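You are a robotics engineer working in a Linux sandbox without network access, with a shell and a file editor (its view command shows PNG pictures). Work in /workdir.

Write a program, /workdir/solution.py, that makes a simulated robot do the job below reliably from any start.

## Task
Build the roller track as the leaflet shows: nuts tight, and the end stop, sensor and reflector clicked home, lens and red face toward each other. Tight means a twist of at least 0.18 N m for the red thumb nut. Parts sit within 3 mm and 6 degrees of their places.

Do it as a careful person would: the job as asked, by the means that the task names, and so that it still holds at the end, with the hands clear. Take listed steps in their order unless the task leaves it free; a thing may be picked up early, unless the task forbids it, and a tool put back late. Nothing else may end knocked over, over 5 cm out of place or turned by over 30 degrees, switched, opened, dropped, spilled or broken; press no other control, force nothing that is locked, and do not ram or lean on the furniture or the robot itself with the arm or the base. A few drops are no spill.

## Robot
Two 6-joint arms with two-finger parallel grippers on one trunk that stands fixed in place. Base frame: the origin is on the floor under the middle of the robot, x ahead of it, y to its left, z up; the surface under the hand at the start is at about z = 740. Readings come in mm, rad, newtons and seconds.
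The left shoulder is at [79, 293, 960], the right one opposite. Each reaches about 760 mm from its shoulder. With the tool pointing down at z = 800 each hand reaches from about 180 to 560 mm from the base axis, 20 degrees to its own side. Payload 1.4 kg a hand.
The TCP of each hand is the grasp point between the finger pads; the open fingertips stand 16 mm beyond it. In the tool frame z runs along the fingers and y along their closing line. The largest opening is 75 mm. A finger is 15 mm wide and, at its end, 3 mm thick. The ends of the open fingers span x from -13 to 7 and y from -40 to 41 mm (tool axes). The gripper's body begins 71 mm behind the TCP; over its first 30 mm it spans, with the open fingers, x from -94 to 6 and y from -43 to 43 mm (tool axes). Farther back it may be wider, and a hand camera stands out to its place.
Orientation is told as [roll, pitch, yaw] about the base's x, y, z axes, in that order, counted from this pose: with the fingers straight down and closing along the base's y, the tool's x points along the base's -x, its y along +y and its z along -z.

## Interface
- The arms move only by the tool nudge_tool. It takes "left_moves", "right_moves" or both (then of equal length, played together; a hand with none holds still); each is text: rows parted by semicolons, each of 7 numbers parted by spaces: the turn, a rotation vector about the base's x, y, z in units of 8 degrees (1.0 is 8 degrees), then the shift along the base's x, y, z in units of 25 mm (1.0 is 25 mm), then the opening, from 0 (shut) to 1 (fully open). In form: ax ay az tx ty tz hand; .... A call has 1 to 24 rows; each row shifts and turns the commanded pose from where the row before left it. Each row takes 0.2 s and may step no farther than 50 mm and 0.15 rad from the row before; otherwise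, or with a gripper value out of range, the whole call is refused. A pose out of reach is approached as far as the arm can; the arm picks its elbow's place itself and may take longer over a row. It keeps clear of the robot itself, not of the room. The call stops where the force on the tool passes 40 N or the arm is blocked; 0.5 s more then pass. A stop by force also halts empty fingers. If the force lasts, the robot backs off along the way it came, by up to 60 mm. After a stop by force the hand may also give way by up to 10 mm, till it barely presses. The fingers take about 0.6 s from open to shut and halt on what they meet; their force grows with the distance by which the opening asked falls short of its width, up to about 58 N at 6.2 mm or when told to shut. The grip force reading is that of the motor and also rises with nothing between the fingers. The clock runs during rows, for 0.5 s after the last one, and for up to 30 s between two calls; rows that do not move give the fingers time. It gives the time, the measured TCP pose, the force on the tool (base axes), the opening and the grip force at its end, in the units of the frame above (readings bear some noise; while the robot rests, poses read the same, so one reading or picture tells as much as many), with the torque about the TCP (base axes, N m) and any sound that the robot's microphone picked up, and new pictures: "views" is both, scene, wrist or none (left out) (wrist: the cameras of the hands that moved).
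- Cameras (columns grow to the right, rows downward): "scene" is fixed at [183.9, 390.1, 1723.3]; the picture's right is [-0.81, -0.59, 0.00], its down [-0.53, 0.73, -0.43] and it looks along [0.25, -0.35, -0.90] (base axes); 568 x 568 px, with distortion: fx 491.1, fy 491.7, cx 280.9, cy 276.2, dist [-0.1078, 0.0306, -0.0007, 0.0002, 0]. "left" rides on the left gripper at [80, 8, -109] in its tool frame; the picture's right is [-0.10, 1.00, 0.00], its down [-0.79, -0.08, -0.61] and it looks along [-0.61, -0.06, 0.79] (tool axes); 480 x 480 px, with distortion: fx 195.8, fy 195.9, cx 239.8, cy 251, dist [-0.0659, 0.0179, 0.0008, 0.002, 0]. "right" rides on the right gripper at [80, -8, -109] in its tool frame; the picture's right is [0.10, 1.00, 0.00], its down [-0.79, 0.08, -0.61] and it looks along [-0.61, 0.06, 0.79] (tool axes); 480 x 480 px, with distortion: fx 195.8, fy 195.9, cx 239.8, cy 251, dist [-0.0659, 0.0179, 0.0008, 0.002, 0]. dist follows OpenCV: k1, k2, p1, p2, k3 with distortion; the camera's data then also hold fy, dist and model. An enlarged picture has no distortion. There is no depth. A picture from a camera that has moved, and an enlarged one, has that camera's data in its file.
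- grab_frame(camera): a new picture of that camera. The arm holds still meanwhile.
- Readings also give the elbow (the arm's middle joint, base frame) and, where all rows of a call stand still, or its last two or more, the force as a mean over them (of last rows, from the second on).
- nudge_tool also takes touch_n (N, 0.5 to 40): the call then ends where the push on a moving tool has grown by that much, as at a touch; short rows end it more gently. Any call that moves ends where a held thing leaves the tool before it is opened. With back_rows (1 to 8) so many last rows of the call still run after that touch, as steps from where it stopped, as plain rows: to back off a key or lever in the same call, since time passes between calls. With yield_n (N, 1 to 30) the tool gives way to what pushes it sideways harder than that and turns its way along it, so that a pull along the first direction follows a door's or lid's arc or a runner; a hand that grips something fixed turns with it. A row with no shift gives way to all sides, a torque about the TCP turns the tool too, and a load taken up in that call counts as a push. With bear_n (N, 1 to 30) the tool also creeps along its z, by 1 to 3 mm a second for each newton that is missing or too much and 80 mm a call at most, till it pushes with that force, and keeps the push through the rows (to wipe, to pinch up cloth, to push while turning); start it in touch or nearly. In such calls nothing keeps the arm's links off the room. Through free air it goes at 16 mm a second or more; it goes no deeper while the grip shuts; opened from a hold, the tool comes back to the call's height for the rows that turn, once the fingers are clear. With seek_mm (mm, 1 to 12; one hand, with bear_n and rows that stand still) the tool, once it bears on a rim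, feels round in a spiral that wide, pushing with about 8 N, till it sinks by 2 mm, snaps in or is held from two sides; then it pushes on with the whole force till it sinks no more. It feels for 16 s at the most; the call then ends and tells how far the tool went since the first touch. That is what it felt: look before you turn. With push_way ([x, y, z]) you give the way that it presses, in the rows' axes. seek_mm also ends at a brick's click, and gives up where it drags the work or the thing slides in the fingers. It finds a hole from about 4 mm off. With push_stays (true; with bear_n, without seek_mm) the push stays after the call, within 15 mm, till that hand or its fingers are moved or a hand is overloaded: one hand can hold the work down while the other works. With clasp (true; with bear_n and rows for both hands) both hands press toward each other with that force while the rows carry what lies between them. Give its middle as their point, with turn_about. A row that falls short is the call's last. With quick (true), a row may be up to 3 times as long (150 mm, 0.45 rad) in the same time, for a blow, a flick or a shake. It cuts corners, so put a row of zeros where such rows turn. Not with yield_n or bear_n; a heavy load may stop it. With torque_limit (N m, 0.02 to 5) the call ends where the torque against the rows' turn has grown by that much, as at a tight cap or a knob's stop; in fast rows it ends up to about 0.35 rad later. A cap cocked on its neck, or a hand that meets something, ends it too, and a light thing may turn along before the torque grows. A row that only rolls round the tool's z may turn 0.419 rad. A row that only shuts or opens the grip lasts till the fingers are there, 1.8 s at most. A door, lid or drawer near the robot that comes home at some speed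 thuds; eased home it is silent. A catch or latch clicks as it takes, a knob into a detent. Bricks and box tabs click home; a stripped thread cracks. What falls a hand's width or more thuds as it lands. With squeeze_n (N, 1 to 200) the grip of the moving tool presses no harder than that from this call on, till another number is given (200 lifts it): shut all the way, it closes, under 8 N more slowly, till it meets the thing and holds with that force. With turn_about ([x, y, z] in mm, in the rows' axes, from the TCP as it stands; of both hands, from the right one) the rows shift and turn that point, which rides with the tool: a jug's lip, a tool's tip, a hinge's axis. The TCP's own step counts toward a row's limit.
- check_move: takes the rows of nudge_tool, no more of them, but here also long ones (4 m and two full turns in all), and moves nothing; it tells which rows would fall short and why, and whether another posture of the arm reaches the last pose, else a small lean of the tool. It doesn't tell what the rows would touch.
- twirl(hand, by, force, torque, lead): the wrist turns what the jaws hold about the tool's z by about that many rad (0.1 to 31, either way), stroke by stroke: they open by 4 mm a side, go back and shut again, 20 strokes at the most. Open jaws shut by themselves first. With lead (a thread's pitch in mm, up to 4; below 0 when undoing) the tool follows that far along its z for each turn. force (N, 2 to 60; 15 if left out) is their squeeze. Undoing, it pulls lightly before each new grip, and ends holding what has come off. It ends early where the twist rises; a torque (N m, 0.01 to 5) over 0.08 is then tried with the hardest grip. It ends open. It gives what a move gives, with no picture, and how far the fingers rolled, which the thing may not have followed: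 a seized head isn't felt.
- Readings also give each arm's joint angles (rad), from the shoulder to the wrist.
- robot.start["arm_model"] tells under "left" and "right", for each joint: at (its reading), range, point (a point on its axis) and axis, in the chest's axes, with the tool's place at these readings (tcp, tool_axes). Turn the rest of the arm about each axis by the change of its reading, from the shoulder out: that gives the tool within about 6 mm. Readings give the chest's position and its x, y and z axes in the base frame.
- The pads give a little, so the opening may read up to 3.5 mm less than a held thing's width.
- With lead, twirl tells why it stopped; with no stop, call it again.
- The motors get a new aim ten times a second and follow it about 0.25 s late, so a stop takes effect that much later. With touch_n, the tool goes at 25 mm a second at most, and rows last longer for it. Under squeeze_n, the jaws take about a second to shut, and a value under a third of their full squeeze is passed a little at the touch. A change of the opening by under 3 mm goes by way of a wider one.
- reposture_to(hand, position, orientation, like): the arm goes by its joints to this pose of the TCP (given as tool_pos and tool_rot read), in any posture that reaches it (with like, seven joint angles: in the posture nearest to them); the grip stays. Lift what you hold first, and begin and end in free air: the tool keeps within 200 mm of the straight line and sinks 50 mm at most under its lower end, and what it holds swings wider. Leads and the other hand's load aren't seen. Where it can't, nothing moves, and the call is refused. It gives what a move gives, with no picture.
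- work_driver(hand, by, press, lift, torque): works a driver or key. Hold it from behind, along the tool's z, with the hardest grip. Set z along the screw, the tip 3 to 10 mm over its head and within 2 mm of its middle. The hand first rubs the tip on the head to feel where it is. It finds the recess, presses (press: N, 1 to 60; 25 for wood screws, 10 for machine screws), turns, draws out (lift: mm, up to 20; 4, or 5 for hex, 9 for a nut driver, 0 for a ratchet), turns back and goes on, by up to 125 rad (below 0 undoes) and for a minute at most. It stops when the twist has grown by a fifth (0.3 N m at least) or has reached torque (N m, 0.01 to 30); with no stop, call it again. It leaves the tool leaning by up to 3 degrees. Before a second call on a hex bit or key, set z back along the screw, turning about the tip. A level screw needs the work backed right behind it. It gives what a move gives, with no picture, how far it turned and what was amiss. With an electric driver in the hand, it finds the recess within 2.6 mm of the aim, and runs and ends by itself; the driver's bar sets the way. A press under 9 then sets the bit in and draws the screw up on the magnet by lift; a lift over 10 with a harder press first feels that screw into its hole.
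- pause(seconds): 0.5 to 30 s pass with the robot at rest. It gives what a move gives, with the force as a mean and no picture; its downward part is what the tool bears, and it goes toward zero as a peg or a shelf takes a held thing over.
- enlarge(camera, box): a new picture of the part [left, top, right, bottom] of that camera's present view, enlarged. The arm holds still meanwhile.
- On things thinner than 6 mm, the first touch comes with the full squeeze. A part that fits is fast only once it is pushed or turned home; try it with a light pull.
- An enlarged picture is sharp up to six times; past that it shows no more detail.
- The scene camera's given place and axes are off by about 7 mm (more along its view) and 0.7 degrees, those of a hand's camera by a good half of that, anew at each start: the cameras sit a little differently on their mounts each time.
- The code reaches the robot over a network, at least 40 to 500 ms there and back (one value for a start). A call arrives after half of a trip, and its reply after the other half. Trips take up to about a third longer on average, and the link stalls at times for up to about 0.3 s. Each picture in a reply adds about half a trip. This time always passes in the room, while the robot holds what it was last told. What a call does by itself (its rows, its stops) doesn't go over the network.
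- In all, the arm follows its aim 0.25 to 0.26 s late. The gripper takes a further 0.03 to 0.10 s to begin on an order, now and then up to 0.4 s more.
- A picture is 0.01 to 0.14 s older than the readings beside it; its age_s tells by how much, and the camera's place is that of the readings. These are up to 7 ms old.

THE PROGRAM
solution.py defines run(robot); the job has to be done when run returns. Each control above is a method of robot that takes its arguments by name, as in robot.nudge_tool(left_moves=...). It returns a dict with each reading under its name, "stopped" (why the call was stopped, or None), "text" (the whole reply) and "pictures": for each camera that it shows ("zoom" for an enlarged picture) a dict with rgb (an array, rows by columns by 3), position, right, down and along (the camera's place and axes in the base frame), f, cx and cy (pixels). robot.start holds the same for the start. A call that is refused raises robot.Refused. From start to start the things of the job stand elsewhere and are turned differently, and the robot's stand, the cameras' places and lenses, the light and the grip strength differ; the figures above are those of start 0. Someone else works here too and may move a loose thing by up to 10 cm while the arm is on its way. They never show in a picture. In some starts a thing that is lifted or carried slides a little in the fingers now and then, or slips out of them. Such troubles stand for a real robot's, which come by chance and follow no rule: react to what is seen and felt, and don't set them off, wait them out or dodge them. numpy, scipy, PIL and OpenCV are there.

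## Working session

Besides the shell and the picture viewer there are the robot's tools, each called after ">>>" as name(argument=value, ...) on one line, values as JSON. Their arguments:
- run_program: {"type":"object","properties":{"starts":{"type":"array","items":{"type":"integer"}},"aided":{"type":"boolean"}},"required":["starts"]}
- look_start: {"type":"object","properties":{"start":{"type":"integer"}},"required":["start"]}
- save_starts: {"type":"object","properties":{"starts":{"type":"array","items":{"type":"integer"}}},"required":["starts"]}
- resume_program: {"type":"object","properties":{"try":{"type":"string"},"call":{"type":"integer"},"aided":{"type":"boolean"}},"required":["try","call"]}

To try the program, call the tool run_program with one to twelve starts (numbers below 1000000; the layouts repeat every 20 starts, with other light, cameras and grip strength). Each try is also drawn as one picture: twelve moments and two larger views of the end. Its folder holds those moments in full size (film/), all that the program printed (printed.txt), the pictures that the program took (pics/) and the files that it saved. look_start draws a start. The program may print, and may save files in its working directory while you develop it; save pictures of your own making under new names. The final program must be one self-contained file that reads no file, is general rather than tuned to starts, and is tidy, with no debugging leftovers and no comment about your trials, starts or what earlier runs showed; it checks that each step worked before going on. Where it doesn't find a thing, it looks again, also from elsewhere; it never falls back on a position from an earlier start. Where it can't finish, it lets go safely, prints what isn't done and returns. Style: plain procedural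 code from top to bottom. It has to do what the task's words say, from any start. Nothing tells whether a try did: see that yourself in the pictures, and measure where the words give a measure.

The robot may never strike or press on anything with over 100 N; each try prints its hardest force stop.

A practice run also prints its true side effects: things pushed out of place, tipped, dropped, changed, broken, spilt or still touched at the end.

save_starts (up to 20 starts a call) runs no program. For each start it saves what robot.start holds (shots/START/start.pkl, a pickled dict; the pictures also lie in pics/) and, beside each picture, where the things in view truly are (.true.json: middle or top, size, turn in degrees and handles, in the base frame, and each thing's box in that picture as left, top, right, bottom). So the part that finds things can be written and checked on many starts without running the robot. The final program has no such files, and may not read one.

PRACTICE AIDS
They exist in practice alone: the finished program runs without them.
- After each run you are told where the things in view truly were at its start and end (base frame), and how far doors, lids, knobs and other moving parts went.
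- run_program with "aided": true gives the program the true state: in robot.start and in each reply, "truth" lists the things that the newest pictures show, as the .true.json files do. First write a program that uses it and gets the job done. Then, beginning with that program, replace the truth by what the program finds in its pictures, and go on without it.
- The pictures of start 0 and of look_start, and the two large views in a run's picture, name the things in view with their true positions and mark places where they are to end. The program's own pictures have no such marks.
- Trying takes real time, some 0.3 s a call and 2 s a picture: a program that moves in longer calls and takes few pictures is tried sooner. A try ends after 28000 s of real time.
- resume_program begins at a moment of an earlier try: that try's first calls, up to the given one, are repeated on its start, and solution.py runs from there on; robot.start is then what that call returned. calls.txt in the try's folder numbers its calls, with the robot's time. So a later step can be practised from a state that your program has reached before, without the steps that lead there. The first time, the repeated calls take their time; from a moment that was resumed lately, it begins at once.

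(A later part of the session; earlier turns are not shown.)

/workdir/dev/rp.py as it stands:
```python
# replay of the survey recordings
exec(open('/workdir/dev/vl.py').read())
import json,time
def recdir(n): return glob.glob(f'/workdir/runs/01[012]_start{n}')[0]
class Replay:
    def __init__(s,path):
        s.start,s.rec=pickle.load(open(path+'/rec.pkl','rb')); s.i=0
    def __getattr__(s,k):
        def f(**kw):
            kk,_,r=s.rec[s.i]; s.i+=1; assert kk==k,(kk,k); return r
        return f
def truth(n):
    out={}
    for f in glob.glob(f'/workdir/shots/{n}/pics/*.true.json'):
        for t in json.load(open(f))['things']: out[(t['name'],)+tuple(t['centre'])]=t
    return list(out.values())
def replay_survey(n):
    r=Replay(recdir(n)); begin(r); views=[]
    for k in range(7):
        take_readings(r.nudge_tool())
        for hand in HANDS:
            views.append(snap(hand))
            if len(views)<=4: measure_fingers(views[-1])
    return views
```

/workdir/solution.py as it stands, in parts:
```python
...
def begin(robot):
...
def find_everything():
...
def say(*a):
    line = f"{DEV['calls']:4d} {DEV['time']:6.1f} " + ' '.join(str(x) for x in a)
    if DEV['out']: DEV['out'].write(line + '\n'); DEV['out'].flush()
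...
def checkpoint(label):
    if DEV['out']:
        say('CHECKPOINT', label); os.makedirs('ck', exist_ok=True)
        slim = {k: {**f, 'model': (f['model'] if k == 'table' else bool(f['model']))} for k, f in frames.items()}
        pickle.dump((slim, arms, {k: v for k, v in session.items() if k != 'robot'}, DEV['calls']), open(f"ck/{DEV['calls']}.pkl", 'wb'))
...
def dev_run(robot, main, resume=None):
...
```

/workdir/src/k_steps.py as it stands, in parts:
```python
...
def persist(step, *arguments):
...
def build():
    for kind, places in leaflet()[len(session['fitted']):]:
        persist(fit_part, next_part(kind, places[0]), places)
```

```bash
cd /workdir && cat src/j_bring.py src/k_steps.py src/z_dev.py; cat dev/t44.py dev/s3.py
```

```text
# ---------------------------------------------------------------- bringing things within reach

STUDS = [(x, y) for x in both(STUD_X) for y in (STUD_Y, -STUD_Y)]
TWIRL_REACH = 475.0
EASY = 1.6


def reach_to(point):
    return min(np.hypot(point[0] - 60, point[1] - y) for y in both(300))


def any_final_grip(name):
    return [(0, hand, grip) for hand in HANDS for grip in final_grips(name)]


def in_the_way(name, goal):
    """The things that a thing would meet on its way over the table to the pose goal."""
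    before = room(frames[name]['model'], where(name), [name])
    return [thing for thing, distance in room(swept(name, goal), np.eye(4), [name]).items()
            if distance < min(14, before.get(thing, 1e3) - 1)]


def draw_nearer(name, endings, keep_out):
    """One step toward drawing a far thing in: a stroke, or clearing its way.  Tells whether there was any."""
    for clearing, (hand, tool, way) in product((False, True), drag_plans(name)):
        lengths = [20, 40, 60, 80]
        enough = next((k for k in lengths if direct_plan(name, endings, shift(*(k - 8) * way) @ where(name), EASY)), 80)
        for length in range(enough, 19, -20):
            goal = shift(*length * way) @ where(name)
            obstacles = in_the_way(name, goal)
            if not obstacles and (clearing or length >= min(enough, 40)):
                drag(hand, name, tool, way, length)
                return True
            if clearing and all(thing in LOOSE and thing not in session['fitted'] for thing in obstacles):
                move_on(obstacles[0], any_final_grip(obstacles[0]), [swept(name, shift(*200 * way) @ where(name)), *keep_out])
                return True
    return False


def move_on(name, endings, keep_out=()):
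    """Brings a thing a step nearer to where one of the endings can take it up, and out of the spaces keep_out."""
    beginnings = holds(name, [where(name)], GRIPS[kind_of(name)], 'taken', 20, 2)
    far = not beginnings or beginnings[0][0] > EASY + 0.5
    if far and kind_of(name) in ('strip', 'nut', 'rail') and len(keep_out) < 3 and draw_nearer(name, endings, keep_out):
        return
    plan = beginnings and (best_spot(name, beginnings, endings, keep_out) or best_spot(name, beginnings, any_final_grip(name), keep_out))
    if not plan:
        raise Trouble(f'there is no way to fetch the {name}')
    hand, grip, spot = plan
    take_up(hand, name, grip)
    set_down(hand, spot)


def fetch(name, places, lift):
    """Takes a thing up so that it can go to one of its places on the plate; returns the hand."""
    for hand in HANDS:
        if arms[hand]['holds'] == name:
            return hand
    for _ in range(12):
        endings = holds(name, [where('plate') @ place for place in places], final_grips(name), 'held', lift, 30)
        if not endings:
            raise Trouble(f'the place of the {name} is out of reach')
        plan = direct_plan(name, endings, where(name), EASY)
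        if not plan and kind_of(name) == 'strip' and draw_nearer(name, endings, ()):
            continue
        plan = plan or direct_plan(name, endings, where(name))
        if plan:
            take_up(plan[0], name, plan[1])
            return plan[0]
        move_on(name, endings)
    raise Trouble(f'the {name} does not come within reach')


def plate_goal():
    """The nearest place of the plate where a hand can turn a nut on each stud."""
    for pull in range(0, 260, 5):
        goal = shift(-pull, 0, 0) @ where('plate')
        if max(reach_to(apply(goal, (*stud, 0))) for stud in STUDS) < TWIRL_REACH:
            break
    return goal


def draw_plate(goal):
    """Draws the plate over the table by its two near studs."""
    start, grips = where('plate'), {}
    for hand in HANDS:
        options = [make_grip((-SIDE[hand] * STUD_X, -STUD_Y, 48), 90, pitch, 6, 6, spare=10) for pitch in range(10, 50, 5)]
        grips[hand] = options[hold_costs(hand, [start, goal], options, 'taken', 40).sum(0).argmin()]['taken']
    for height in (70, 35, 0):
        follow({hand: route(hand, shift(0, 0, height) @ where('plate') @ grips[hand]) for hand in HANDS}, 36 if height > 50 else 12, 26)
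        for hand in HANDS:
            if not look(hand, 'plate'):
                raise Trouble('the plate is not where it was')
    set_fingers({hand: 0 for hand in HANDS})
    pushes = {hand: push_for(hand, 7 * unit(goal[:3, 3] - start[:3, 3])) for hand in HANDS}
    for _ in range(12):
        now = where('plate')
        left = gap(goal, now)
        note('plate', left)
        if left[:3] @ unit(goal[:3, 3] - start[:3, 3]) < 5:
            break
        aim = nudged(now, left * min(1, 40 / np.linalg.norm(left[:2])))
        held = {hand: relative(hand, 'plate') for hand in HANDS}
        paths = {hand: line(hand, where(hand), aim @ inverse(now) @ where(hand)) for hand in HANDS}
        follow(paths, 6, pushes=pushes)
        pushes = {hand: pushes[hand] + 0.6 * (paths[hand][-1] - true_joints(hand)) for hand in HANDS}
        moved = np.mean([where(hand)[:3, 3] - (now @ held[hand])[:3, 3] for hand in HANDS], axis=0)
        lay('plate', inverse(where('table')) @ shift(*moved[:2]) @ now)
        for hand in HANDS:
            look(hand, 'plate')
    relax(HANDS)
    set_fingers({hand: 26 for hand in HANDS})
    relax(HANDS)
    follow({hand: line(hand, where(hand), raised(hand, where(hand), 70)) for hand in HANDS}, 12)
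    lay('plate', frames['plate']['pose'])
    for hand in HANDS:
        look(hand, 'plate')


def bring_plate():
    goal = plate_goal()
    for _ in range(12):
        obstacles = [name for name in in_the_way('plate', goal) if name in LOOSE]
        if not obstacles:
            break
        move_on(obstacles[0], any_final_grip(obstacles[0]), [swept('plate', goal)])
    if np.linalg.norm(gap(goal, where('plate'))[:3]) > 8:
        draw_plate(goal)


# ---------------------------------------------------------------- the leaflet's steps

HOLES, PINS, FOOT = [(x, 0, 0) for x in both(STUD_X)], [(x, 0, 0) for x in both(STUD_Y)], [(0, 0, 0)]
RAIL_TOP = PLATE_TOP + RAIL_HEIGHT
STRIP_TOP = RAIL_TOP + STRIP_HEIGHT
POST_DEPTH = SOCKET_TOP - PLATE_TOP

# For each kind: the points of it that have to meet their places, the height at which they go in, and how well to aim.
ENTRIES = {'rail': (HOLES, STUD_TOP - PLATE_TOP, 1.2), 'strip': (HOLES, STUD_TOP - RAIL_TOP, 1.2),
           'steel': (PINS, 15.5, 1.3), 'orange': (PINS, 15.5, 1.3), 'nut': (FOOT, STUD_TOP - STRIP_TOP, 1.0),
           'stop': ([(x, 0, 0) for x in both(25)], POST_DEPTH, 1.0), 'sensor': (FOOT, POST_DEPTH, 1.0), 'reflector': (FOOT, POST_DEPTH, 1.0)}
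SEARCH = ((0, 0), (0, 0), (-1.5, 0), (1.5, 0), (0, -1.5), (0, 1.5), (-3, 0), (3, 0))


def height_of(name, place):
    """How high the highest of a thing's meeting points is above its place."""
    return misses(name, place, ENTRIES[kind_of(name)][0])[:, 2].max()


def enter(hand, place):
    """Lowers the held thing until it has gone into its place; where it stays on the rim, tries again a little aside."""
    name = arms[hand]['holds']
    points, entry, tolerance = ENTRIES[kind_of(name)]
    for offset in SEARCH:
        aim = shift(*offset) @ place
        line_up(hand, aim, points, entry + 4, tolerance)
        slide(hand, tool_for(hand, where('plate') @ aim, entry - 6), 3, force=-2 * UP)
        look_at_held(hand, *landmarks())
        note('pressed', name, misses(name, place, points))
        if height_of(name, place) < entry - 4:
            return
        slide(hand, shift(0, 0, entry + 6 - height_of(name, place)) @ where(hand), 6)
    raise Trouble(f'the {name} does not go in')


def push_home(hand, place):
    name = arms[hand]['holds']
    if height_of(name, place) > 20:
        slide(hand, tool_for(hand, where('plate') @ place, 8), 6, force=-1 * UP)
    for force in (3, 6, 10):
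        slide(hand, tool_for(hand, where('plate') @ place), 4, force=-force * UP)
        look_at_held(hand, *landmarks())
        note('home', name, force, misses(name, place, ENTRIES[kind_of(name)][0]))
        if height_of(name, place) < 2:
            return
    raise Trouble(f'the {name} does not go home')


def click_home(hand, place):
    name = arms[hand]['holds']
    session['clicked'] = False
    for force in (6, 12, 18, 24, 30):
        slide(hand, tool_for(hand, where('plate') @ place), 4, force=-force * UP, point=where(name)[:3, 3])
        look_at_held(hand, *landmarks())
        note('home', name, force, misses(name, place, ENTRIES[kind_of(name)][0]), arms[hand]['force'], session['clicked'])
        if session['clicked']:
            return
    raise Trouble(f'the {name} does not click')


def screw_on(hand, place):
    name = arms[hand]['holds']
    line_up(hand, place, FOOT, STUD_TOP - STRIP_TOP + 4, 1.0)
    checkpoint(name + ' over')
    slide(hand, tool_for(hand, where('plate') @ place, 8), 3, force=-2 * UP)
    look_at_held(hand, *landmarks())
    note('pressed', name, misses(name, place, FOOT))
    relax([hand])
    for _ in range(5):
        reply = take_readings(session['robot'].twirl(hand=hand, by=20, lead=1.0, torque=0.25))
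        lose_aim(hand)
        arms[hand]['opening'] = arms[hand]['width']
        tie(name, 'plate')
        put(name, 'plate', place @ shift(0, 0, 6), (1, 1, 5, 0.01, 0.01, 0.1))
        look(hand, *landmarks(), name)
        note('twirled', name, misses(name, place, FOOT), arms[hand]['width'], relative(hand, 'plate')[:3, 3] - place[:3, 3])
        if reply['stopped']:
            break


def fit_part(name, places):
    """Fetches a part and fits it in one of its places, which are all as good as each other."""
    kind = kind_of(name)
    entry = ENTRIES[kind][1]
    hand = fetch(name, places, entry + 10)
    place = min(places, key=lambda place: strain(hand, tool_for(hand, where('plate') @ place)))
    travel(hand, raised(hand, tool_for(hand, where('plate') @ place, entry), 22))
    look_at_held(hand, *landmarks())
    checkpoint(name + ' held')
    if kind == 'nut':
        screw_on(hand, place)
    else:
        enter(hand, place)
        (click_home if kind in ('stop', 'sensor', 'reflector') else push_home)(hand, place)
    let_go(hand, 'plate')
    seen = look(hand, *landmarks(), name)
    note('FITTED', name, seen, misses(name, place, ENTRIES[kind][0]))
    if not seen or np.abs(misses(name, place, ENTRIES[kind][0])).max() > 3.5:
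        raise Trouble(f'the {name} has not stayed in its place')
    put(name, 'plate', place, (0.6, 0.6, 0.3, 0.004, 0.004, 0.004))
    session['fitted'].append(name)
    checkpoint(name + ' fitted')


def leaflet():
    """The parts in the leaflet's order: each one's kind and its places in the plate's frame."""
    def places(x, y, z, turns):
        return [shift(x, y, z) @ rot_z(turn) for turn in turns]

    steps = [('rail', places(0, y, PLATE_TOP, (0, 180))) for y in (STUD_Y, -STUD_Y)]
    steps += [('steel', places(NOTCHES[k], 0, 39.5, both(90))) for k in (5, 3, 2, 1, 0)]
    steps += [('orange', places(NOTCHES[k], 0, 39.5, both(90))) for k in (6, 4)]
    steps += [('strip', places(0, y, RAIL_TOP, (0, 180))) for y in (STUD_Y, -STUD_Y)]
    steps += [('nut', places(x, y, STRIP_TOP, range(0, 360, 15))) for x, y in STUDS]
    return steps + [('stop', places(SLOT_X, 0, PLATE_TOP, both(90))), ('sensor', places(SOCKET_X, -SOCKET_Y, PLATE_TOP, [90])),
                    ('reflector', places(SOCKET_X, SOCKET_Y, PLATE_TOP, [-90]))]


def next_part(kind, place):
    """The part of a kind to take next: one that a hand holds, or else one that is near at hand and near its place."""
    def effort(name):
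        point = where(name)[:3, 3]
        return -1 if frames[name]['parent'] in HANDS else reach_to(point) + 0.5 * np.linalg.norm(point - (where('plate') @ place)[:3, 3])

    return min((name for name in things(kind) if name not in session['fitted']), key=effort)


def recover():
    """Brings the hands into free air after a trouble."""
    for hand in HANDS:
        name = arms[hand]['holds']
        if name and arms[hand]['width'] < arms[hand]['grip']['width'] - 6:
            carry(hand, None)
            lay(name, shift(*where(name)[:2, 3]) @ rot_z(yaw_of(where(name))))
            find_again(hand, name)


def persist(step, *arguments):
    for tries_left in range(4, -1, -1):
        try:
            return step(*arguments)
        except Trouble as trouble:
            note('TROUBLE', trouble)
            if not tries_left:
                raise
            recover()


def build():
    for kind, places in leaflet()[len(session['fitted']):]:
        persist(fit_part, next_part(kind, places[0]), places)


import pickle, time, traceback, os
np.set_printoptions(precision=2, suppress=True, linewidth=200)
DEV = {'calls': 0, 'log': [], 'time': 0, 'pics': 0, 'last': None, 'out': None}
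def say(*a):
    line = f"{DEV['calls']:4d} {DEV['time']:6.1f} " + ' '.join(str(x) for x in a)
    if DEV['out']: DEV['out'].write(line + '\n'); DEV['out'].flush()
def dev_overlay(view, name, fit):
    if DEV['last'] is None or DEV['last'][0] is not view:
        dev_flush()
        DEV['last'] = [view, cv2.resize(view['rgb'].astype(np.uint8)[..., ::-1], (720, 720), interpolation=cv2.INTER_CUBIC), DEV['pics']]
        DEV['pics'] += 1
    im, k = DEV['last'][1], 720 / view['size'][0]
    if name in frames and frames[name]['model']:
        pts = edge_samples(view, frames[name]['model'], fit['pose'], surroundings(view, name), 6)[0]
        for x, y in np.round((project(view, apply(fit['pose'], pts)) + .5) * k - .5).astype(int):
            if 0 <= x < 720 and 0 <= y < 720: im[y:y + 2, x:x + 2] = (0, 255, 0) if fit['share'] >= 0.6 and fit['support'] >= 0.3 else (255, 0, 255)
    return DEV['last'][2]
def dev_flush():
    if DEV['last'] is not None:
        os.makedirs('ov', exist_ok=True); cv2.imwrite(f"ov/{DEV['last'][2]:04d}.jpg", DEV['last'][1], [cv2.IMWRITE_JPEG_QUALITY, 85])
def note(kind, *a):
    if not DEV['out'] or kind == 'map': return
    if kind == 'fit':
        view, name, fit = a
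        if 'fitted' in session:
            say('  fit', name, 'ov%d' % dev_overlay(view, name, fit), 'share %.2f sup %.2f n %d surprise %.1f slack %d' % (fit['share'], fit['support'], fit['count'], fit['surprise'], fit['slack']))
    elif kind == 'reply':
        if a[0]['stopped']: say('STOPPED', a[0]['stopped'])
    elif kind == 'arrive':
        hand, before, goal, pushes = a; arm = arms[hand]
        DEV['log'].append((DEV['calls'], hand, before, goal, true_joints(hand), arm['aim'].copy(), arm['read'].copy(), arm['way'].copy(), bool(pushes)))
        say('  arrive', hand[0], 'push' if pushes else 'free', 'move', np.round(gap(forward(hand, goal), forward(hand, before))[:3]), 'off', gap(where(hand), forward(hand, goal))[:3], 'dq', np.round(1000 * (true_joints(hand) - goal)).astype(int), 'F', arm['force'])
    elif kind == 'held': say(kind, a[0], a[1][:3, 3], np.round(Rotation.from_matrix(a[1][:3, :3]).as_euler('xyz', degrees=True), 1))
    elif kind == 'candidate': say(kind, a[0], '%.2f' % a[1], a[2][:2, 3], np.array(a[3]))
    else: say(kind, *[np.round(x, 2).tolist() if isinstance(x, np.ndarray) else x for x in a])
def checkpoint(label):
    if DEV['out']:
        say('CHECKPOINT', label); os.makedirs('ck', exist_ok=True)
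        slim = {k: {**f, 'model': (f['model'] if k == 'table' else bool(f['model']))} for k, f in frames.items()}
        pickle.dump((slim, arms, {k: v for k, v in session.items() if k != 'robot'}, DEV['calls']), open(f"ck/{DEV['calls']}.pkl", 'wb'))
def dev_load(path):
    f, a, s, calls = pickle.load(open(path, 'rb'))
    frames.clear(); frames.update({k: {**v, 'model': v['model'] if k == 'table' else MODELS[kind_of(k)] if v['model'] else None} for k, v in f.items()})
    arms.update(a); session.update(s); DEV['calls'] = calls
class Counted:
    def __init__(s, robot): s.robot, s.start = robot, robot.start
    def __getattr__(s, k):
        def f(**kw):
            r = getattr(s.robot, k)(**kw); DEV['calls'] += 1; DEV['time'] = r.get('time_s', DEV['time'])
            if k not in ('nudge_tool', 'grab_frame', 'enlarge') or set(kw) - {'left_moves', 'right_moves', 'camera', 'box'} or any(w in r['text'].lower() for w in ('sound', 'click', 'thud', 'heard')): say('CALL', k, {a: b for a, b in kw.items() if 'moves' not in a}, '->', r['stopped'], '|', ' / '.join(l for l in r['text'].split('\n') if not l.startswith(('left_', 'right_', 'chest', 'time_s')))[:600], [x for x in r if not x.startswith(('left_', 'right_', 'chest')) and x not in ('time_s', 'text', 'stopped', 'pictures')])
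            return r
        return f
def dev_run(robot, main, resume=None):
    DEV['out'] = open('log.txt', 'w'); t = time.time()
    robot = Counted(robot)
    try:
        if resume:
            dev_load(resume); session['robot'] = robot
        main(robot)
    except Exception:
        say(traceback.format_exc()); print(traceback.format_exc()[-700:])
    dev_flush(); pickle.dump(DEV['log'], open('arrive.pkl', 'wb')); print('real %.0f s' % (time.time() - t))
# offline dry run of the whole plan on the surveyed layouts
exec(open('/workdir/dev/rp.py').read())
def load(n):
    f,a,s=pickle.load(open(f'/workdir/tmp/state{n}.pkl','rb')); frames.clear(); frames.update(f); arms.update(a); session.update(s)
    session.update(fitted=[],faced=set(),clicked=False)
    for arm in arms.values(): arm['weight']=0
    for k in things(): frames[k]['model']=MODELS[kind_of(k)]
def setpose(name,T): frames[name].update(parent='table',pose=inverse(where('table'))@T)
MSG=[]
def desc(hand,grip,T,how='held'):
    G=T@grip[how]; return f"{hand[0]}{grip['pitch']}{'t' if grip['width']==25.8 else ''}/{strain(hand,G):.1f}"
def take_up(hand,name,grip): MSG.append(f"{name}:"+desc(hand,grip,where(name),'taken')+('' if grip['taken'] is grip['held'] else 'LEAN%.0f'%np.degrees(np.linalg.norm(gap(grip['taken'],grip['held'])[3:])))); arms[hand].update(holds=name,grip=grip)
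def set_down(hand,pose):
    name=arms[hand]['holds']; arms[hand]['holds']=None; MSG.append('park(%.0f,%.0f,%.0f)%s;'%(*pose[:2,3],pose[2,3]-where('table')[2,3],desc(hand,arms[hand]['grip'],pose))); setpose(name,pose)
def drag(hand,name,tool,way,length):
    MSG.append('%s:drag%d@%.0f/%.1f;'%(name,length,np.degrees(np.arccos(-tool[2,2])),strain(hand,tool))); setpose(name,shift(*length*way)@where(name))
def draw_plate(goal): setpose('plate',goal)
if __name__=='__main__':
  for n in map(int,sys.argv[1:]):
    load(n); t=time.time(); MSG.clear()
    try: bring_plate()
    except Trouble as e: MSG.append('!!!'+str(e)); setpose('plate',plate_goal())
    print('L',n,'plate',where('plate')[:2,3].round(),*MSG); worst=0
    for kind,places in leaflet():
        MSG.clear(); name=next_part(kind,places[0])
        try:
            hand=fetch(name,places,ENTRIES[kind][1]+10); grip=arms[hand]['grip']; arms[hand]['holds']=None
            place=min(places,key=lambda p:strain(hand,where('plate')@p@grip['held'])); MSG.append('-> '+desc(hand,grip,where('plate')@place))
            if not holdable(name,where('plate')@place,grip,'held'): MSG.append('!!!COLLIDES')
        except Trouble as e: MSG.append('!!!'+str(e)); place=places[0]
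        frames[name].update(parent='plate',pose=place); session['fitted'].append(name)
        m=' '.join(MSG)
        if len(MSG)>2 or '!' in m or '/2.' in m or '/3.' in m or len(sys.argv)==2: print('    ',m)
    print('     %.0f s'%(time.time()-t),flush=True)
def stairs(hand):
    arm=arms[hand]; base=arm['aim'].copy(); r0=arm['read'].copy(); off=np.zeros(6)
    for way,n in ((1,14),(-1,24),(1,18)):
        for k in range(n):
            off=off+way*STICTION/6
            play({hand: rows_for(hand,[base+off]*2)})
            say('stair',np.round(1000*off).astype(int),np.round(1000*(arm['read']-r0),1))
def main(robot):
    begin(robot); find_everything(); session['fitted'] = []
    checkpoint('surveyed')
    bring_plate()
    checkpoint('plate')
    name = nearest('rail'); y,z=STUD_Y,PLATE_TOP
    holes = [(x, 0, 0) for x in both(STUD_X)]
    entry = STUD_TOP - z
    hand, place = fetch(name, [shift(0, y, z) @ rot_z(turn) for turn in (0, 180)], entry + 8)
    travel(hand, tool_for(hand, where('plate') @ place, entry+25))
    look_at_held(hand,'plate')
    checkpoint(name + ' held')
    stairs(hand)
    for off,mode in (((0,0),'plain'),((0,0),'plain'),((1,0),'plain'),((0,1.2),'plain'),((2,0),'seek'),((0,2),'seek'),((-2,-2),'seek'),((0,0),'seek')):
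        say('TRIAL',off,mode)
        line_up(hand, shift(*off)@place, holes, entry+4, 0.7)
        slide(hand, tool_for(hand, where('plate') @ shift(*off)@place, entry - 5), 3, force=-2 * UP)
        look_at_held(hand,'plate'); m=misses(name,place,holes); note('pressed',m)
        if mode=='seek' and m[:,2].max()>entry-3:
            bear(hand,8,seek_mm=4)
            look_at_held(hand,'plate'); note('sought',misses(name,place,holes),arms[hand]['force'])
            play({hand: rows_for(hand,[arms[hand]['aim']]*3)}); note('after',misses(name,place,holes),arms[hand]['force'])
        h=misses(name,place,holes)[:,2].mean()
        slide(hand, shift(0,0,entry+12-h)@where(hand), 6)
        look_at_held(hand,'plate'); note('lifted',misses(name,place,holes))
def run(robot): dev_run(robot, main)
```

```bash
cd /workdir && cat > dev/s4.py <<'EOF'
def main(robot):
    begin(robot); find_everything()
    checkpoint('surveyed')
    persist(bring_plate)
    checkpoint('plate')
    build()
    say('ALL DONE')
def run(robot): dev_run(robot, main)
EOF
cat > mk.sh <<'EOF'
#!/bin/bash
cd /workdir && cat src/[a-z]_*.py dev/$1.py > solution.py && python -c "import ast;ast.parse(open('solution.py').read())" && python dev/undef.py solution.py
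EOF
chmod +x mk.sh
cat > dev/undef.py <<'EOF'
# crude check for undefined and unused global names
import ast,sys,builtins,symtable
src=open(sys.argv[1]).read(); top=symtable.symtable(src,'x','exec')
defined={s.get_name() for s in top.get_symbols() if s.is_assigned() or s.is_imported() or s.is_namespace()}
used=set()
def walk(t):
    for s in t.get_symbols():
        if s.is_referenced() and (s.is_global() or t is top): used.add(s.get_name())
    for c in t.get_children(): walk(c)
walk(top)
print('undefined:',sorted(used-defined-set(dir(builtins)))); print('unused:',sorted(defined-used))
EOF
./mk.sh s4; python dev/t44.py 0 3 2 5
```

```text
undefined: []
unused: ['bear', 'on_table', 'run', 'sigmas_of', 'wrap']
L 0 plate [384. -91.]
     rail 2:l40t/0.1 park(550,260,0)l40t/0.0; rail 2:l10/0.1 -> l10/0.5
     strip 2:drag20@26/0.1; strip 2:r30/1.1 -> r30/0.3
     nut 1:r40/0.2 park(510,-300,0)r40/0.1; nut 1:r0/0.0 -> r0/0.0
     nut 2:r47/0.7 park(550,-180,0)r47/0.1; nut 2:r0/0.0 -> r0/0.0
     12 s
L 3 plate [398.  74.] nut 2:r0/0.0 park(410,-140,0)r0/0.0;
     rail 1:l30t/0.0 park(570,300,0)l30t/0.0; rail 1:l0/0.3 -> l0/0.0
     rail 2:l55t/0.1 park(570,280,0)l55t/0.0; rail 2:l0/0.3 -> l0/0.0
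     nut 1:r0/0.0 park(370,-280,0)r0/0.0; strip 1:drag40@20/0.0; strip 1:r20/0.1LEAN6 -> r20/0.1
     strip 2:drag80@35/0.1; strip 2:drag20@20/0.0; strip 2:r10/0.3LEAN6 -> r10/0.3
     nut 1:r0/0.0 park(337,-6,58)r0/0.0; nut 1:l0/0.0 -> l0/0.0
     nut 2:r0/0.0 park(337,-6,58)r0/0.0; nut 2:l0/0.0 -> l0/0.0
     sensor:r72/0.7 park(550,-340,0)r72/0.3; sensor:r0/0.0 -> r0/0.2
     22 s
L 2 plate [405. -72.] sensor:r0/0.0 park(330,-300,0)r0/0.0;
     rail 2:l30t/0.0 park(550,340,0)l30t/0.0; rail 2:l10/0.1 -> l10/0.4
     strip 2:drag40@56/0.3; nut 3:r30/0.1 park(510,-280,0)r30/0.1; nut 4:r40/0.0 park(490,-540,0)r40/0.0; strip 2:drag80@44/0.1; strip 2:drag60@23/0.1; strip 2:r20/0.6 -> r20/0.1
     nut 3:r0/0.0 park(341,7,58)r0/0.0; nut 3:l0/0.0 -> l0/0.0
     15 s
L 5 plate [419.  32.]
     strip 1:r50/0.5 park(610,-460,0)r50/0.1; strip 1:r20/0.0 -> r20/0.1
     nut 1:r0/0.0 park(358,-9,58)r0/0.0; nut 1:l0/0.0 -> l0/0.0
     nut 3:r0/0.1 park(358,-9,58)r0/0.0; nut 3:l0/0.0 -> l0/0.0
     9 s
```

>>> run_program(starts=[0,2,3,5,12,8])

```text
start 0: the program ran to its end; ended at 354 s after 230 calls; force stops 0; side effects: track roller3 is still touched; picture: runs/015_start0/film.png
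truly, at the start (base frame, mm): notched rail middle [576.0, 264.0, 757.0], turned 90.0 degrees; guide strip middle [585.0, -435.0, 746.0], turned -91.0 degrees; notched rail middle [690.0, 228.0, 757.0], turned -92.0 degrees; guide strip middle [633.0, -439.0, 746.0], turned -85.0 degrees; steel roller middle [447.0, 334.0, 760.0], turned -87.0 degrees; steel roller middle [443.0, 406.0, 760.0], turned -87.0 degrees; steel roller middle [453.0, 191.0, 760.0], turned -87.0 degrees; steel roller middle [448.0, 298.0, 760.0], turned -87.0 degrees; orange roller middle [451.0, 227.0, 760.0], turned -87.0 degrees; steel roller middle [450.0, 263.0, 760.0], turned -87.0 degrees; orange roller middle [445.0, 370.0, 760.0], turned -87.0 degrees; red thumb nut middle [714.0, -304.0, 747.0], turned -17.0 degrees; red thumb nut middle [729.0, -128.0, 747.0], turned 149.0 degrees; red thumb nut middle [324.0, -303.0, 747.0], turned 20.0 degrees; red thumb nut middle [429.0, -575.0, 747.0], turned -2.0 degrees; end stop middle [428.0, -454.0, 776.0], turned -89.0 degrees
truly, at the end (base frame, mm): notched rail middle [459.0, -84.0, 769.0], turned 91.0 degrees; guide strip middle [585.0, -435.0, 746.0], turned -91.0 degrees; notched rail middle [335.0, -84.0, 769.0], turned -89.0 degrees; guide strip middle [633.0, -439.0, 746.0], turned -85.0 degrees; steel roller middle [447.0, 334.0, 760.0], turned -87.0 degrees; steel roller middle [443.0, 406.0, 760.0], turned -87.0 degrees; steel roller middle [399.0, -150.0, 795.0], turned -89.0 degrees; steel roller middle [448.0, 298.0, 760.0], turned -87.0 degrees; orange roller middle [452.0, 227.0, 760.0], turned -87.0 degrees; steel roller middle [450.0, 263.0, 760.0], turned -87.0 degrees; orange roller middle [445.0, 370.0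, 760.0], turned -87.0 degrees; red thumb nut middle [714.0, -304.0, 747.0], turned -17.0 degrees; red thumb nut middle [729.0, -128.0, 747.0], turned 149.0 degrees; red thumb nut middle [324.0, -303.0, 747.0], turned 20.0 degrees; red thumb nut middle [429.0, -575.0, 747.0], turned -2.0 degrees; end stop middle [428.0, -454.0, 776.0], turned -89.0 degrees
t, next_part(kind, places[0]), places)
    ~~~~~~~^^^^^^^^^^^^^^^^^^^^^^^^^^^^^^^^^^^^^^^^^^^^^^
  File "solution.py", line 1955, in persist
    return step(*arguments)
  File "solution.py", line 1907, in fit_part
    enter(hand, place)
    ~~~~~^^^^^^^^^^^^^
  File "solution.py", line 1840, in enter
    line_up(hand, aim, points, entry + 4, tolerance)
    ~~~~~~~^^^^^^^^^^^^^^^^^^^^^^^^^^^^^^^^^^^^^^^^^
  File "solution.py", line 1651, in line_up
    look_at_held(hand, *landmarks())
    ~~~~~~~~~~~~^^^^^^^^^^^^^^^^^^^^
  File "solution.py", line 1600, in look_at_held
    raise Trouble(f'the {name} cannot be seen in the fingers')
<run_path>.Trouble: the steel 2 cannot be seen in the fingers

real 500 s

start 2: the program ran to its end; ended at 184 s after 143 calls; force stops 1, the hardest at 52 N; side effects: none; picture: runs/015_start2/film.png
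truly, at the start (base frame, mm): notched rail middle [575.0, 289.0, 757.0], turned -88.0 degrees; guide strip middle [562.0, -432.0, 746.0], turned 89.0 degrees; notched rail middle [643.0, 306.0, 757.0], turned -87.0 degrees; guide strip middle [742.0, -462.0, 746.0], turned 64.0 degrees; steel roller middle [446.0, 310.0, 760.0], turned -98.0 degrees; steel roller middle [457.0, 381.0, 760.0], turned -98.0 degrees; steel roller middle [425.0, 169.0, 760.0], turned -98.0 degrees; steel roller middle [441.0, 275.0, 760.0], turned -98.0 degrees; orange roller middle [430.0, 203.0, 760.0], turned -98.0 degrees; steel roller middle [436.0, 240.0, 760.0], turned -98.0 degrees; orange roller middle [451.0, 346.0, 760.0], turned -98.0 degrees; red thumb nut middle [372.0, -554.0, 747.0], turned 15.0 degrees; red thumb nut middle [639.0, -332.0, 747.0], turned -146.0 degrees; red thumb nut middle [634.0, -509.0, 747.0], turned 100.0 degrees; red thumb nut middle [427.0, -522.0, 747.0], turned 79.0 degrees; end stop middle [429.0, -455.0, 776.0], turned -83.0 degrees
truly, at the end (base frame, mm): notched rail middle [588.0, 279.0, 757.0], turned -88.0 degrees; guide strip middle [562.0, -432.0, 746.0], turned 89.0 degrees; notched rail middle [643.0, 306.0, 757.0], turned -87.0 degrees; guide strip middle [742.0, -462.0, 746.0], turned 64.0 degrees; steel roller middle [432.0, 312.0, 760.0], turned -106.0 degrees; steel roller middle [452.0, 380.0, 760.0], turned -106.0 degrees; steel roller middle [388.0, 174.0, 760.0], turned -106.0 degrees; steel roller middle [422.0, 277.0, 760.0], turned -106.0 degrees; orange roller middle [401.0, 208.0, 760.0], turned -106.0 degrees; steel roller middle [412.0, 244.0, 760.0], turned -106.0 degrees; orange roller middle [442.0,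 346.0, 760.0], turned -106.0 degrees; red thumb nut middle [372.0, -554.0, 747.0], turned 15.0 degrees; red thumb nut middle [639.0, -332.0, 747.0], turned -146.0 degrees; red thumb nut middle [634.0, -509.0, 747.0], turned 100.0 degrees; red thumb nut middle [427.0, -522.0, 747.0], turned 79.0 degrees; end stop middle [429.0, -455.0, 776.0], turned -83.0 degrees
35, in main
    build()
    ~~~~~^^
  File "solution.py", line 1965, in build
    persist(fit_part, next_part(kind, places[0]), places)
    ~~~~~~~^^^^^^^^^^^^^^^^^^^^^^^^^^^^^^^^^^^^^^^^^^^^^^
  File "solution.py", line 1955, in persist
    return step(*arguments)
  File "solution.py", line 1899, in fit_part
    hand = fetch(name, places, entry + 10)
  File "solution.py", line 1752, in fetch
    take_up(plan[0], name, plan[1])
    ~~~~~~~^^^^^^^^^^^^^^^^^^^^^^^^
  File "solution.py", line 1566, in take_up
    check_place(hand, name)
    ~~~~~~~~~~~^^^^^^^^^^^^
  File "solution.py", line 1545, in check_place
    raise Trouble(f'the {name} had moved')
<run_path>.Trouble: the rail 1 had moved

real 245 s

start 3: the program ran to its end; ended at 318 s after 205 calls; force stops 0; side effects: none; picture: runs/015_start3/film.png
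truly, at the start (base frame, mm): notched rail middle [620.0, 411.0, 757.0], turned -80.0 degrees; guide strip middle [614.0, -284.0, 746.0], turned -85.0 degrees; notched rail middle [732.0, 413.0, 757.0], turned -91.0 degrees; guide strip middle [689.0, -302.0, 746.0], turned -84.0 degrees; steel roller middle [470.0, 443.0, 760.0], turned -101.0 degrees; steel roller middle [483.0, 514.0, 760.0], turned -101.0 degrees; steel roller middle [444.0, 302.0, 760.0], turned -101.0 degrees; steel roller middle [463.0, 408.0, 760.0], turned -101.0 degrees; orange roller middle [450.0, 337.0, 760.0], turned -101.0 degrees; steel roller middle [457.0, 373.0, 760.0], turned -101.0 degrees; orange roller middle [477.0, 478.0, 760.0], turned -101.0 degrees; red thumb nut middle [405.0, -258.0, 747.0], turned 15.0 degrees; red thumb nut middle [417.0, -99.0, 747.0], turned -89.0 degrees; red thumb nut middle [549.0, -430.0, 747.0], turned 40.0 degrees; red thumb nut middle [543.0, -221.0, 747.0], turned -170.0 degrees; end stop middle [475.0, -305.0, 776.0], turned -90.0 degrees
truly, at the end (base frame, mm): notched rail middle [453.0, 74.0, 769.0], turned 90.0 degrees; guide strip middle [614.0, -284.0, 746.0], turned -85.0 degrees; notched rail middle [329.0, 72.0, 767.0], turned 90.0 degrees; guide strip middle [689.0, -302.0, 746.0], turned -84.0 degrees; steel roller middle [470.0, 443.0, 760.0], turned -101.0 degrees; steel roller middle [483.0, 514.0, 760.0], turned -101.0 degrees; steel roller middle [389.0, 9.0, 778.0], turned -90.0 degrees; steel roller middle [464.0, 408.0, 760.0], turned -101.0 degrees; orange roller middle [450.0, 337.0, 760.0], turned -101.0 degrees; steel roller middle [457.0, 373.0, 760.0], turned -101.0 degrees; orange roller middle [477.0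, 479.0, 760.0], turned -101.0 degrees; red thumb nut middle [405.0, -258.0, 747.0], turned 15.0 degrees; red thumb nut middle [402.0, -147.0, 747.0], turned -90.0 degrees; red thumb nut middle [549.0, -430.0, 747.0], turned 40.0 degrees; red thumb nut middle [543.0, -221.0, 747.0], turned -170.0 degrees; end stop middle [475.0, -305.0, 776.0], turned -90.0 degrees
es, entry + 10)
  File "solution.py", line 1752, in fetch
    take_up(plan[0], name, plan[1])
    ~~~~~~~^^^^^^^^^^^^^^^^^^^^^^^^
  File "solution.py", line 1566, in take_up
    check_place(hand, name)
    ~~~~~~~~~~~^^^^^^^^^^^^
  File "solution.py", line 1544, in check_place
    find_again(hand, name)
    ~~~~~~~~~~^^^^^^^^^^^^
  File "solution.py", line 1538, in find_again
    if not (find(name, views, last) or find(name, survey([hand])) or find(name, survey())):
            ~~~~^^^^^^^^^^^^^^^^^^^
  File "solution.py", line 1228, in find
    colours, height, (length, width), turns = KINDS[kind_of(name)]
                                              ~~~~~^^^^^^^^^^^^^^^
KeyError: 'steel'

real 438 s

start 5: the program ran to its end; ended at 266 s after 219 calls; force stops 0; side effects: none; picture: runs/015_start5/film.png
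truly, at the start (base frame, mm): notched rail middle [566.0, 374.0, 757.0], turned -92.0 degrees; guide strip middle [590.0, -422.0, 746.0], turned 93.0 degrees; notched rail middle [642.0, 456.0, 757.0], turned 74.0 degrees; guide strip middle [754.0, -376.0, 746.0], turned 141.0 degrees; steel roller middle [437.0, 427.0, 760.0], turned -104.0 degrees; steel roller middle [455.0, 496.0, 760.0], turned -104.0 degrees; steel roller middle [402.0, 288.0, 760.0], turned -104.0 degrees; steel roller middle [428.0, 392.0, 760.0], turned -104.0 degrees; orange roller middle [411.0, 322.0, 760.0], turned -104.0 degrees; steel roller middle [420.0, 358.0, 760.0], turned -104.0 degrees; orange roller middle [446.0, 462.0, 760.0], turned -104.0 degrees; red thumb nut middle [519.0, -349.0, 747.0], turned 129.0 degrees; red thumb nut middle [562.0, -224.0, 747.0], turned -162.0 degrees; red thumb nut middle [349.0, -242.0, 747.0], turned -8.0 degrees; red thumb nut middle [500.0, -428.0, 747.0], turned -98.0 degrees; end stop middle [417.0, -326.0, 776.0], turned -91.0 degrees
truly, at the end (base frame, mm): notched rail middle [500.0, 24.0, 769.0], turned 91.0 degrees; guide strip middle [590.0, -422.0, 746.0], turned 93.0 degrees; notched rail middle [375.0, 22.0, 769.0], turned -89.0 degrees; guide strip middle [754.0, -376.0, 746.0], turned 141.0 degrees; steel roller middle [437.0, 427.0, 760.0], turned -104.0 degrees; steel roller middle [455.0, 497.0, 760.0], turned -104.0 degrees; steel roller middle [437.0, -40.0, 779.0], turned -89.0 degrees; steel roller middle [429.0, 392.0, 760.0], turned -104.0 degrees; orange roller middle [411.0, 322.0, 760.0], turned -104.0 degrees; steel roller middle [420.0, 358.0, 760.0], turned -104.0 degrees; orange roller middle [446.0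, 462.0, 760.0], turned -104.0 degrees; red thumb nut middle [519.0, -349.0, 747.0], turned 129.0 degrees; red thumb nut middle [562.0, -224.0, 747.0], turned -162.0 degrees; red thumb nut middle [349.0, -242.0, 747.0], turned -8.0 degrees; red thumb nut middle [500.0, -428.0, 747.0], turned -98.0 degrees; end stop middle [417.0, -326.0, 776.0], turned -91.0 degrees
es, entry + 10)
  File "solution.py", line 1752, in fetch
    take_up(plan[0], name, plan[1])
    ~~~~~~~^^^^^^^^^^^^^^^^^^^^^^^^
  File "solution.py", line 1566, in take_up
    check_place(hand, name)
    ~~~~~~~~~~~^^^^^^^^^^^^
  File "solution.py", line 1544, in check_place
    find_again(hand, name)
    ~~~~~~~~~~^^^^^^^^^^^^
  File "solution.py", line 1538, in find_again
    if not (find(name, views, last) or find(name, survey([hand])) or find(name, survey())):
            ~~~~^^^^^^^^^^^^^^^^^^^
  File "solution.py", line 1228, in find
    colours, height, (length, width), turns = KINDS[kind_of(name)]
                                              ~~~~~^^^^^^^^^^^^^^^
KeyError: 'steel'

real 403 s

start 12: the program ran to its end; ended at 375 s after 208 calls; force stops 0; side effects: track roller3 is still touched; picture: runs/015_start12/film.png
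truly, at the start (base frame, mm): notched rail middle [695.0, 317.0, 757.0], turned -84.0 degrees; guide strip middle [686.0, -400.0, 746.0], turned -96.0 degrees; notched rail middle [567.0, 362.0, 757.0], turned -67.0 degrees; guide strip middle [532.0, -354.0, 746.0], turned 90.0 degrees; steel roller middle [409.0, 347.0, 760.0], turned -86.0 degrees; steel roller middle [404.0, 419.0, 760.0], turned -86.0 degrees; steel roller middle [418.0, 204.0, 760.0], turned -86.0 degrees; steel roller middle [411.0, 311.0, 760.0], turned -86.0 degrees; orange roller middle [416.0, 240.0, 760.0], turned -86.0 degrees; steel roller middle [414.0, 276.0, 760.0], turned -86.0 degrees; orange roller middle [406.0, 383.0, 760.0], turned -86.0 degrees; red thumb nut middle [609.0, -364.0, 747.0], turned -118.0 degrees; red thumb nut middle [348.0, -204.0, 747.0], turned 105.0 degrees; red thumb nut middle [335.0, -493.0, 747.0], turned 119.0 degrees; red thumb nut middle [343.0, -371.0, 747.0], turned 56.0 degrees; end stop middle [437.0, -405.0, 776.0], turned -92.0 degrees
truly, at the end (base frame, mm): notched rail middle [379.0, -30.0, 769.0], turned -90.0 degrees; guide strip middle [686.0, -400.0, 746.0], turned -96.0 degrees; notched rail middle [502.0, -28.0, 769.0], turned -90.0 degrees; guide strip middle [532.0, -354.0, 746.0], turned 90.0 degrees; steel roller middle [409.0, 347.0, 760.0], turned -86.0 degrees; steel roller middle [404.0, 419.0, 760.0], turned -86.0 degrees; steel roller middle [441.0, -92.0, 799.0], turned -89.0 degrees; steel roller middle [411.0, 311.0, 760.0], turned -86.0 degrees; orange roller middle [416.0, 240.0, 760.0], turned -86.0 degrees; steel roller middle [414.0, 276.0, 760.0], turned -86.0 degrees; orange roller middle [407.0, 383.0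, 760.0], turned -86.0 degrees; red thumb nut middle [609.0, -364.0, 747.0], turned -118.0 degrees; red thumb nut middle [354.0, -323.0, 747.0], turned 30.0 degrees; red thumb nut middle [335.0, -493.0, 747.0], turned 119.0 degrees; red thumb nut middle [343.0, -371.0, 747.0], turned 56.0 degrees; end stop middle [437.0, -405.0, 776.0], turned -92.0 degrees
t, next_part(kind, places[0]), places)
    ~~~~~~~^^^^^^^^^^^^^^^^^^^^^^^^^^^^^^^^^^^^^^^^^^^^^^
  File "solution.py", line 1955, in persist
    return step(*arguments)
  File "solution.py", line 1907, in fit_part
    enter(hand, place)
    ~~~~~^^^^^^^^^^^^^
  File "solution.py", line 1840, in enter
    line_up(hand, aim, points, entry + 4, tolerance)
    ~~~~~~~^^^^^^^^^^^^^^^^^^^^^^^^^^^^^^^^^^^^^^^^^
  File "solution.py", line 1651, in line_up
    look_at_held(hand, *landmarks())
    ~~~~~~~~~~~~^^^^^^^^^^^^^^^^^^^^
  File "solution.py", line 1600, in look_at_held
    raise Trouble(f'the {name} cannot be seen in the fingers')
<run_path>.Trouble: the steel 2 cannot be seen in the fingers

real 457 s

start 8: the program ran to its end; ended at 268 s after 202 calls; force stops 0; side effects: track roller3 is still touched; picture: runs/015_start8/film.png
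truly, at the start (base frame, mm): notched rail middle [541.0, 359.0, 757.0], turned -93.0 degrees; guide strip middle [609.0, -408.0, 746.0], turned -88.0 degrees; notched rail middle [735.0, 349.0, 757.0], turned 178.0 degrees; guide strip middle [686.0, -141.0, 746.0], turned -84.0 degrees; steel roller middle [404.0, 365.0, 760.0], turned -98.0 degrees; steel roller middle [413.0, 436.0, 760.0], turned -98.0 degrees; steel roller middle [385.0, 223.0, 760.0], turned -98.0 degrees; steel roller middle [399.0, 329.0, 760.0], turned -98.0 degrees; orange roller middle [389.0, 258.0, 760.0], turned -98.0 degrees; steel roller middle [394.0, 294.0, 760.0], turned -98.0 degrees; orange roller middle [408.0, 401.0, 760.0], turned -98.0 degrees; red thumb nut middle [511.0, -389.0, 747.0], turned -126.0 degrees; red thumb nut middle [377.0, 58.0, 747.0], turned 151.0 degrees; red thumb nut middle [368.0, -98.0, 747.0], turned 100.0 degrees; red thumb nut middle [365.0, -496.0, 747.0], turned 139.0 degrees; end stop middle [409.0, -418.0, 776.0], turned -91.0 degrees
truly, at the end (base frame, mm): notched rail middle [489.0, -35.0, 769.0], turned 90.0 degrees; guide strip middle [609.0, -408.0, 746.0], turned -88.0 degrees; notched rail middle [365.0, -34.0, 769.0], turned 90.0 degrees; guide strip middle [686.0, -141.0, 746.0], turned -84.0 degrees; steel roller middle [425.0, -99.0, 811.0], turned -89.0 degrees; orange roller middle [390.0, 258.0, 760.0], turned -98.0 degrees; steel roller middle [394.0, 294.0, 760.0], turned -98.0 degrees; red thumb nut middle [511.0, -389.0, 747.0], turned -126.0 degrees; red thumb nut middle [488.0, 187.0, 747.0], turned -180.0 degrees; red thumb nut middle [498.0, -250.0, 747.0], turned 85.0 degrees; red thumb nut middle [365.0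, -496.0, 747.0], turned 139.0 degrees; end stop middle [409.0, -418.0, 776.0], turned -91.0 degrees; yellow sensor middle [332.0, -261.0, 779.0], turned -69.0 degrees; red reflector middle [411.0, -283.0, 786.0], turned -91.0 degrees; track base middle [427.0, -34.0, 775.0], turned -90.0 degrees; parts holder middle [410.0, -353.0, 747.0], turned -91.0 degrees
Traceback (most recent call last):
  File "solution.py", line 2026, in dev_run
    main(robot)
    ~~~~^^^^^^^
  File "solution.py", line 2035, in main
    build()
    ~~~~~^^
  File "solution.py", line 1965, in build
    persist(fit_part, next_part(kind, places[0]), places)
    ~~~~~~~^^^^^^^^^^^^^^^^^^^^^^^^^^^^^^^^^^^^^^^^^^^^^^
  File "solution.py", line 1955, in persist
    return step(*arguments)
  File "solution.py", line 1902, in fit_part
    look_at_held(hand, *landmarks())
    ~~~~~~~~~~~~^^^^^^^^^^^^^^^^^^^^
  File "solution.py", line 1600, in look_at_held
    raise Trouble(f'the {name} cannot be seen in the fingers')
<run_path>.Trouble: the steel 2 cannot be seen in the fingers

real 366 s
```

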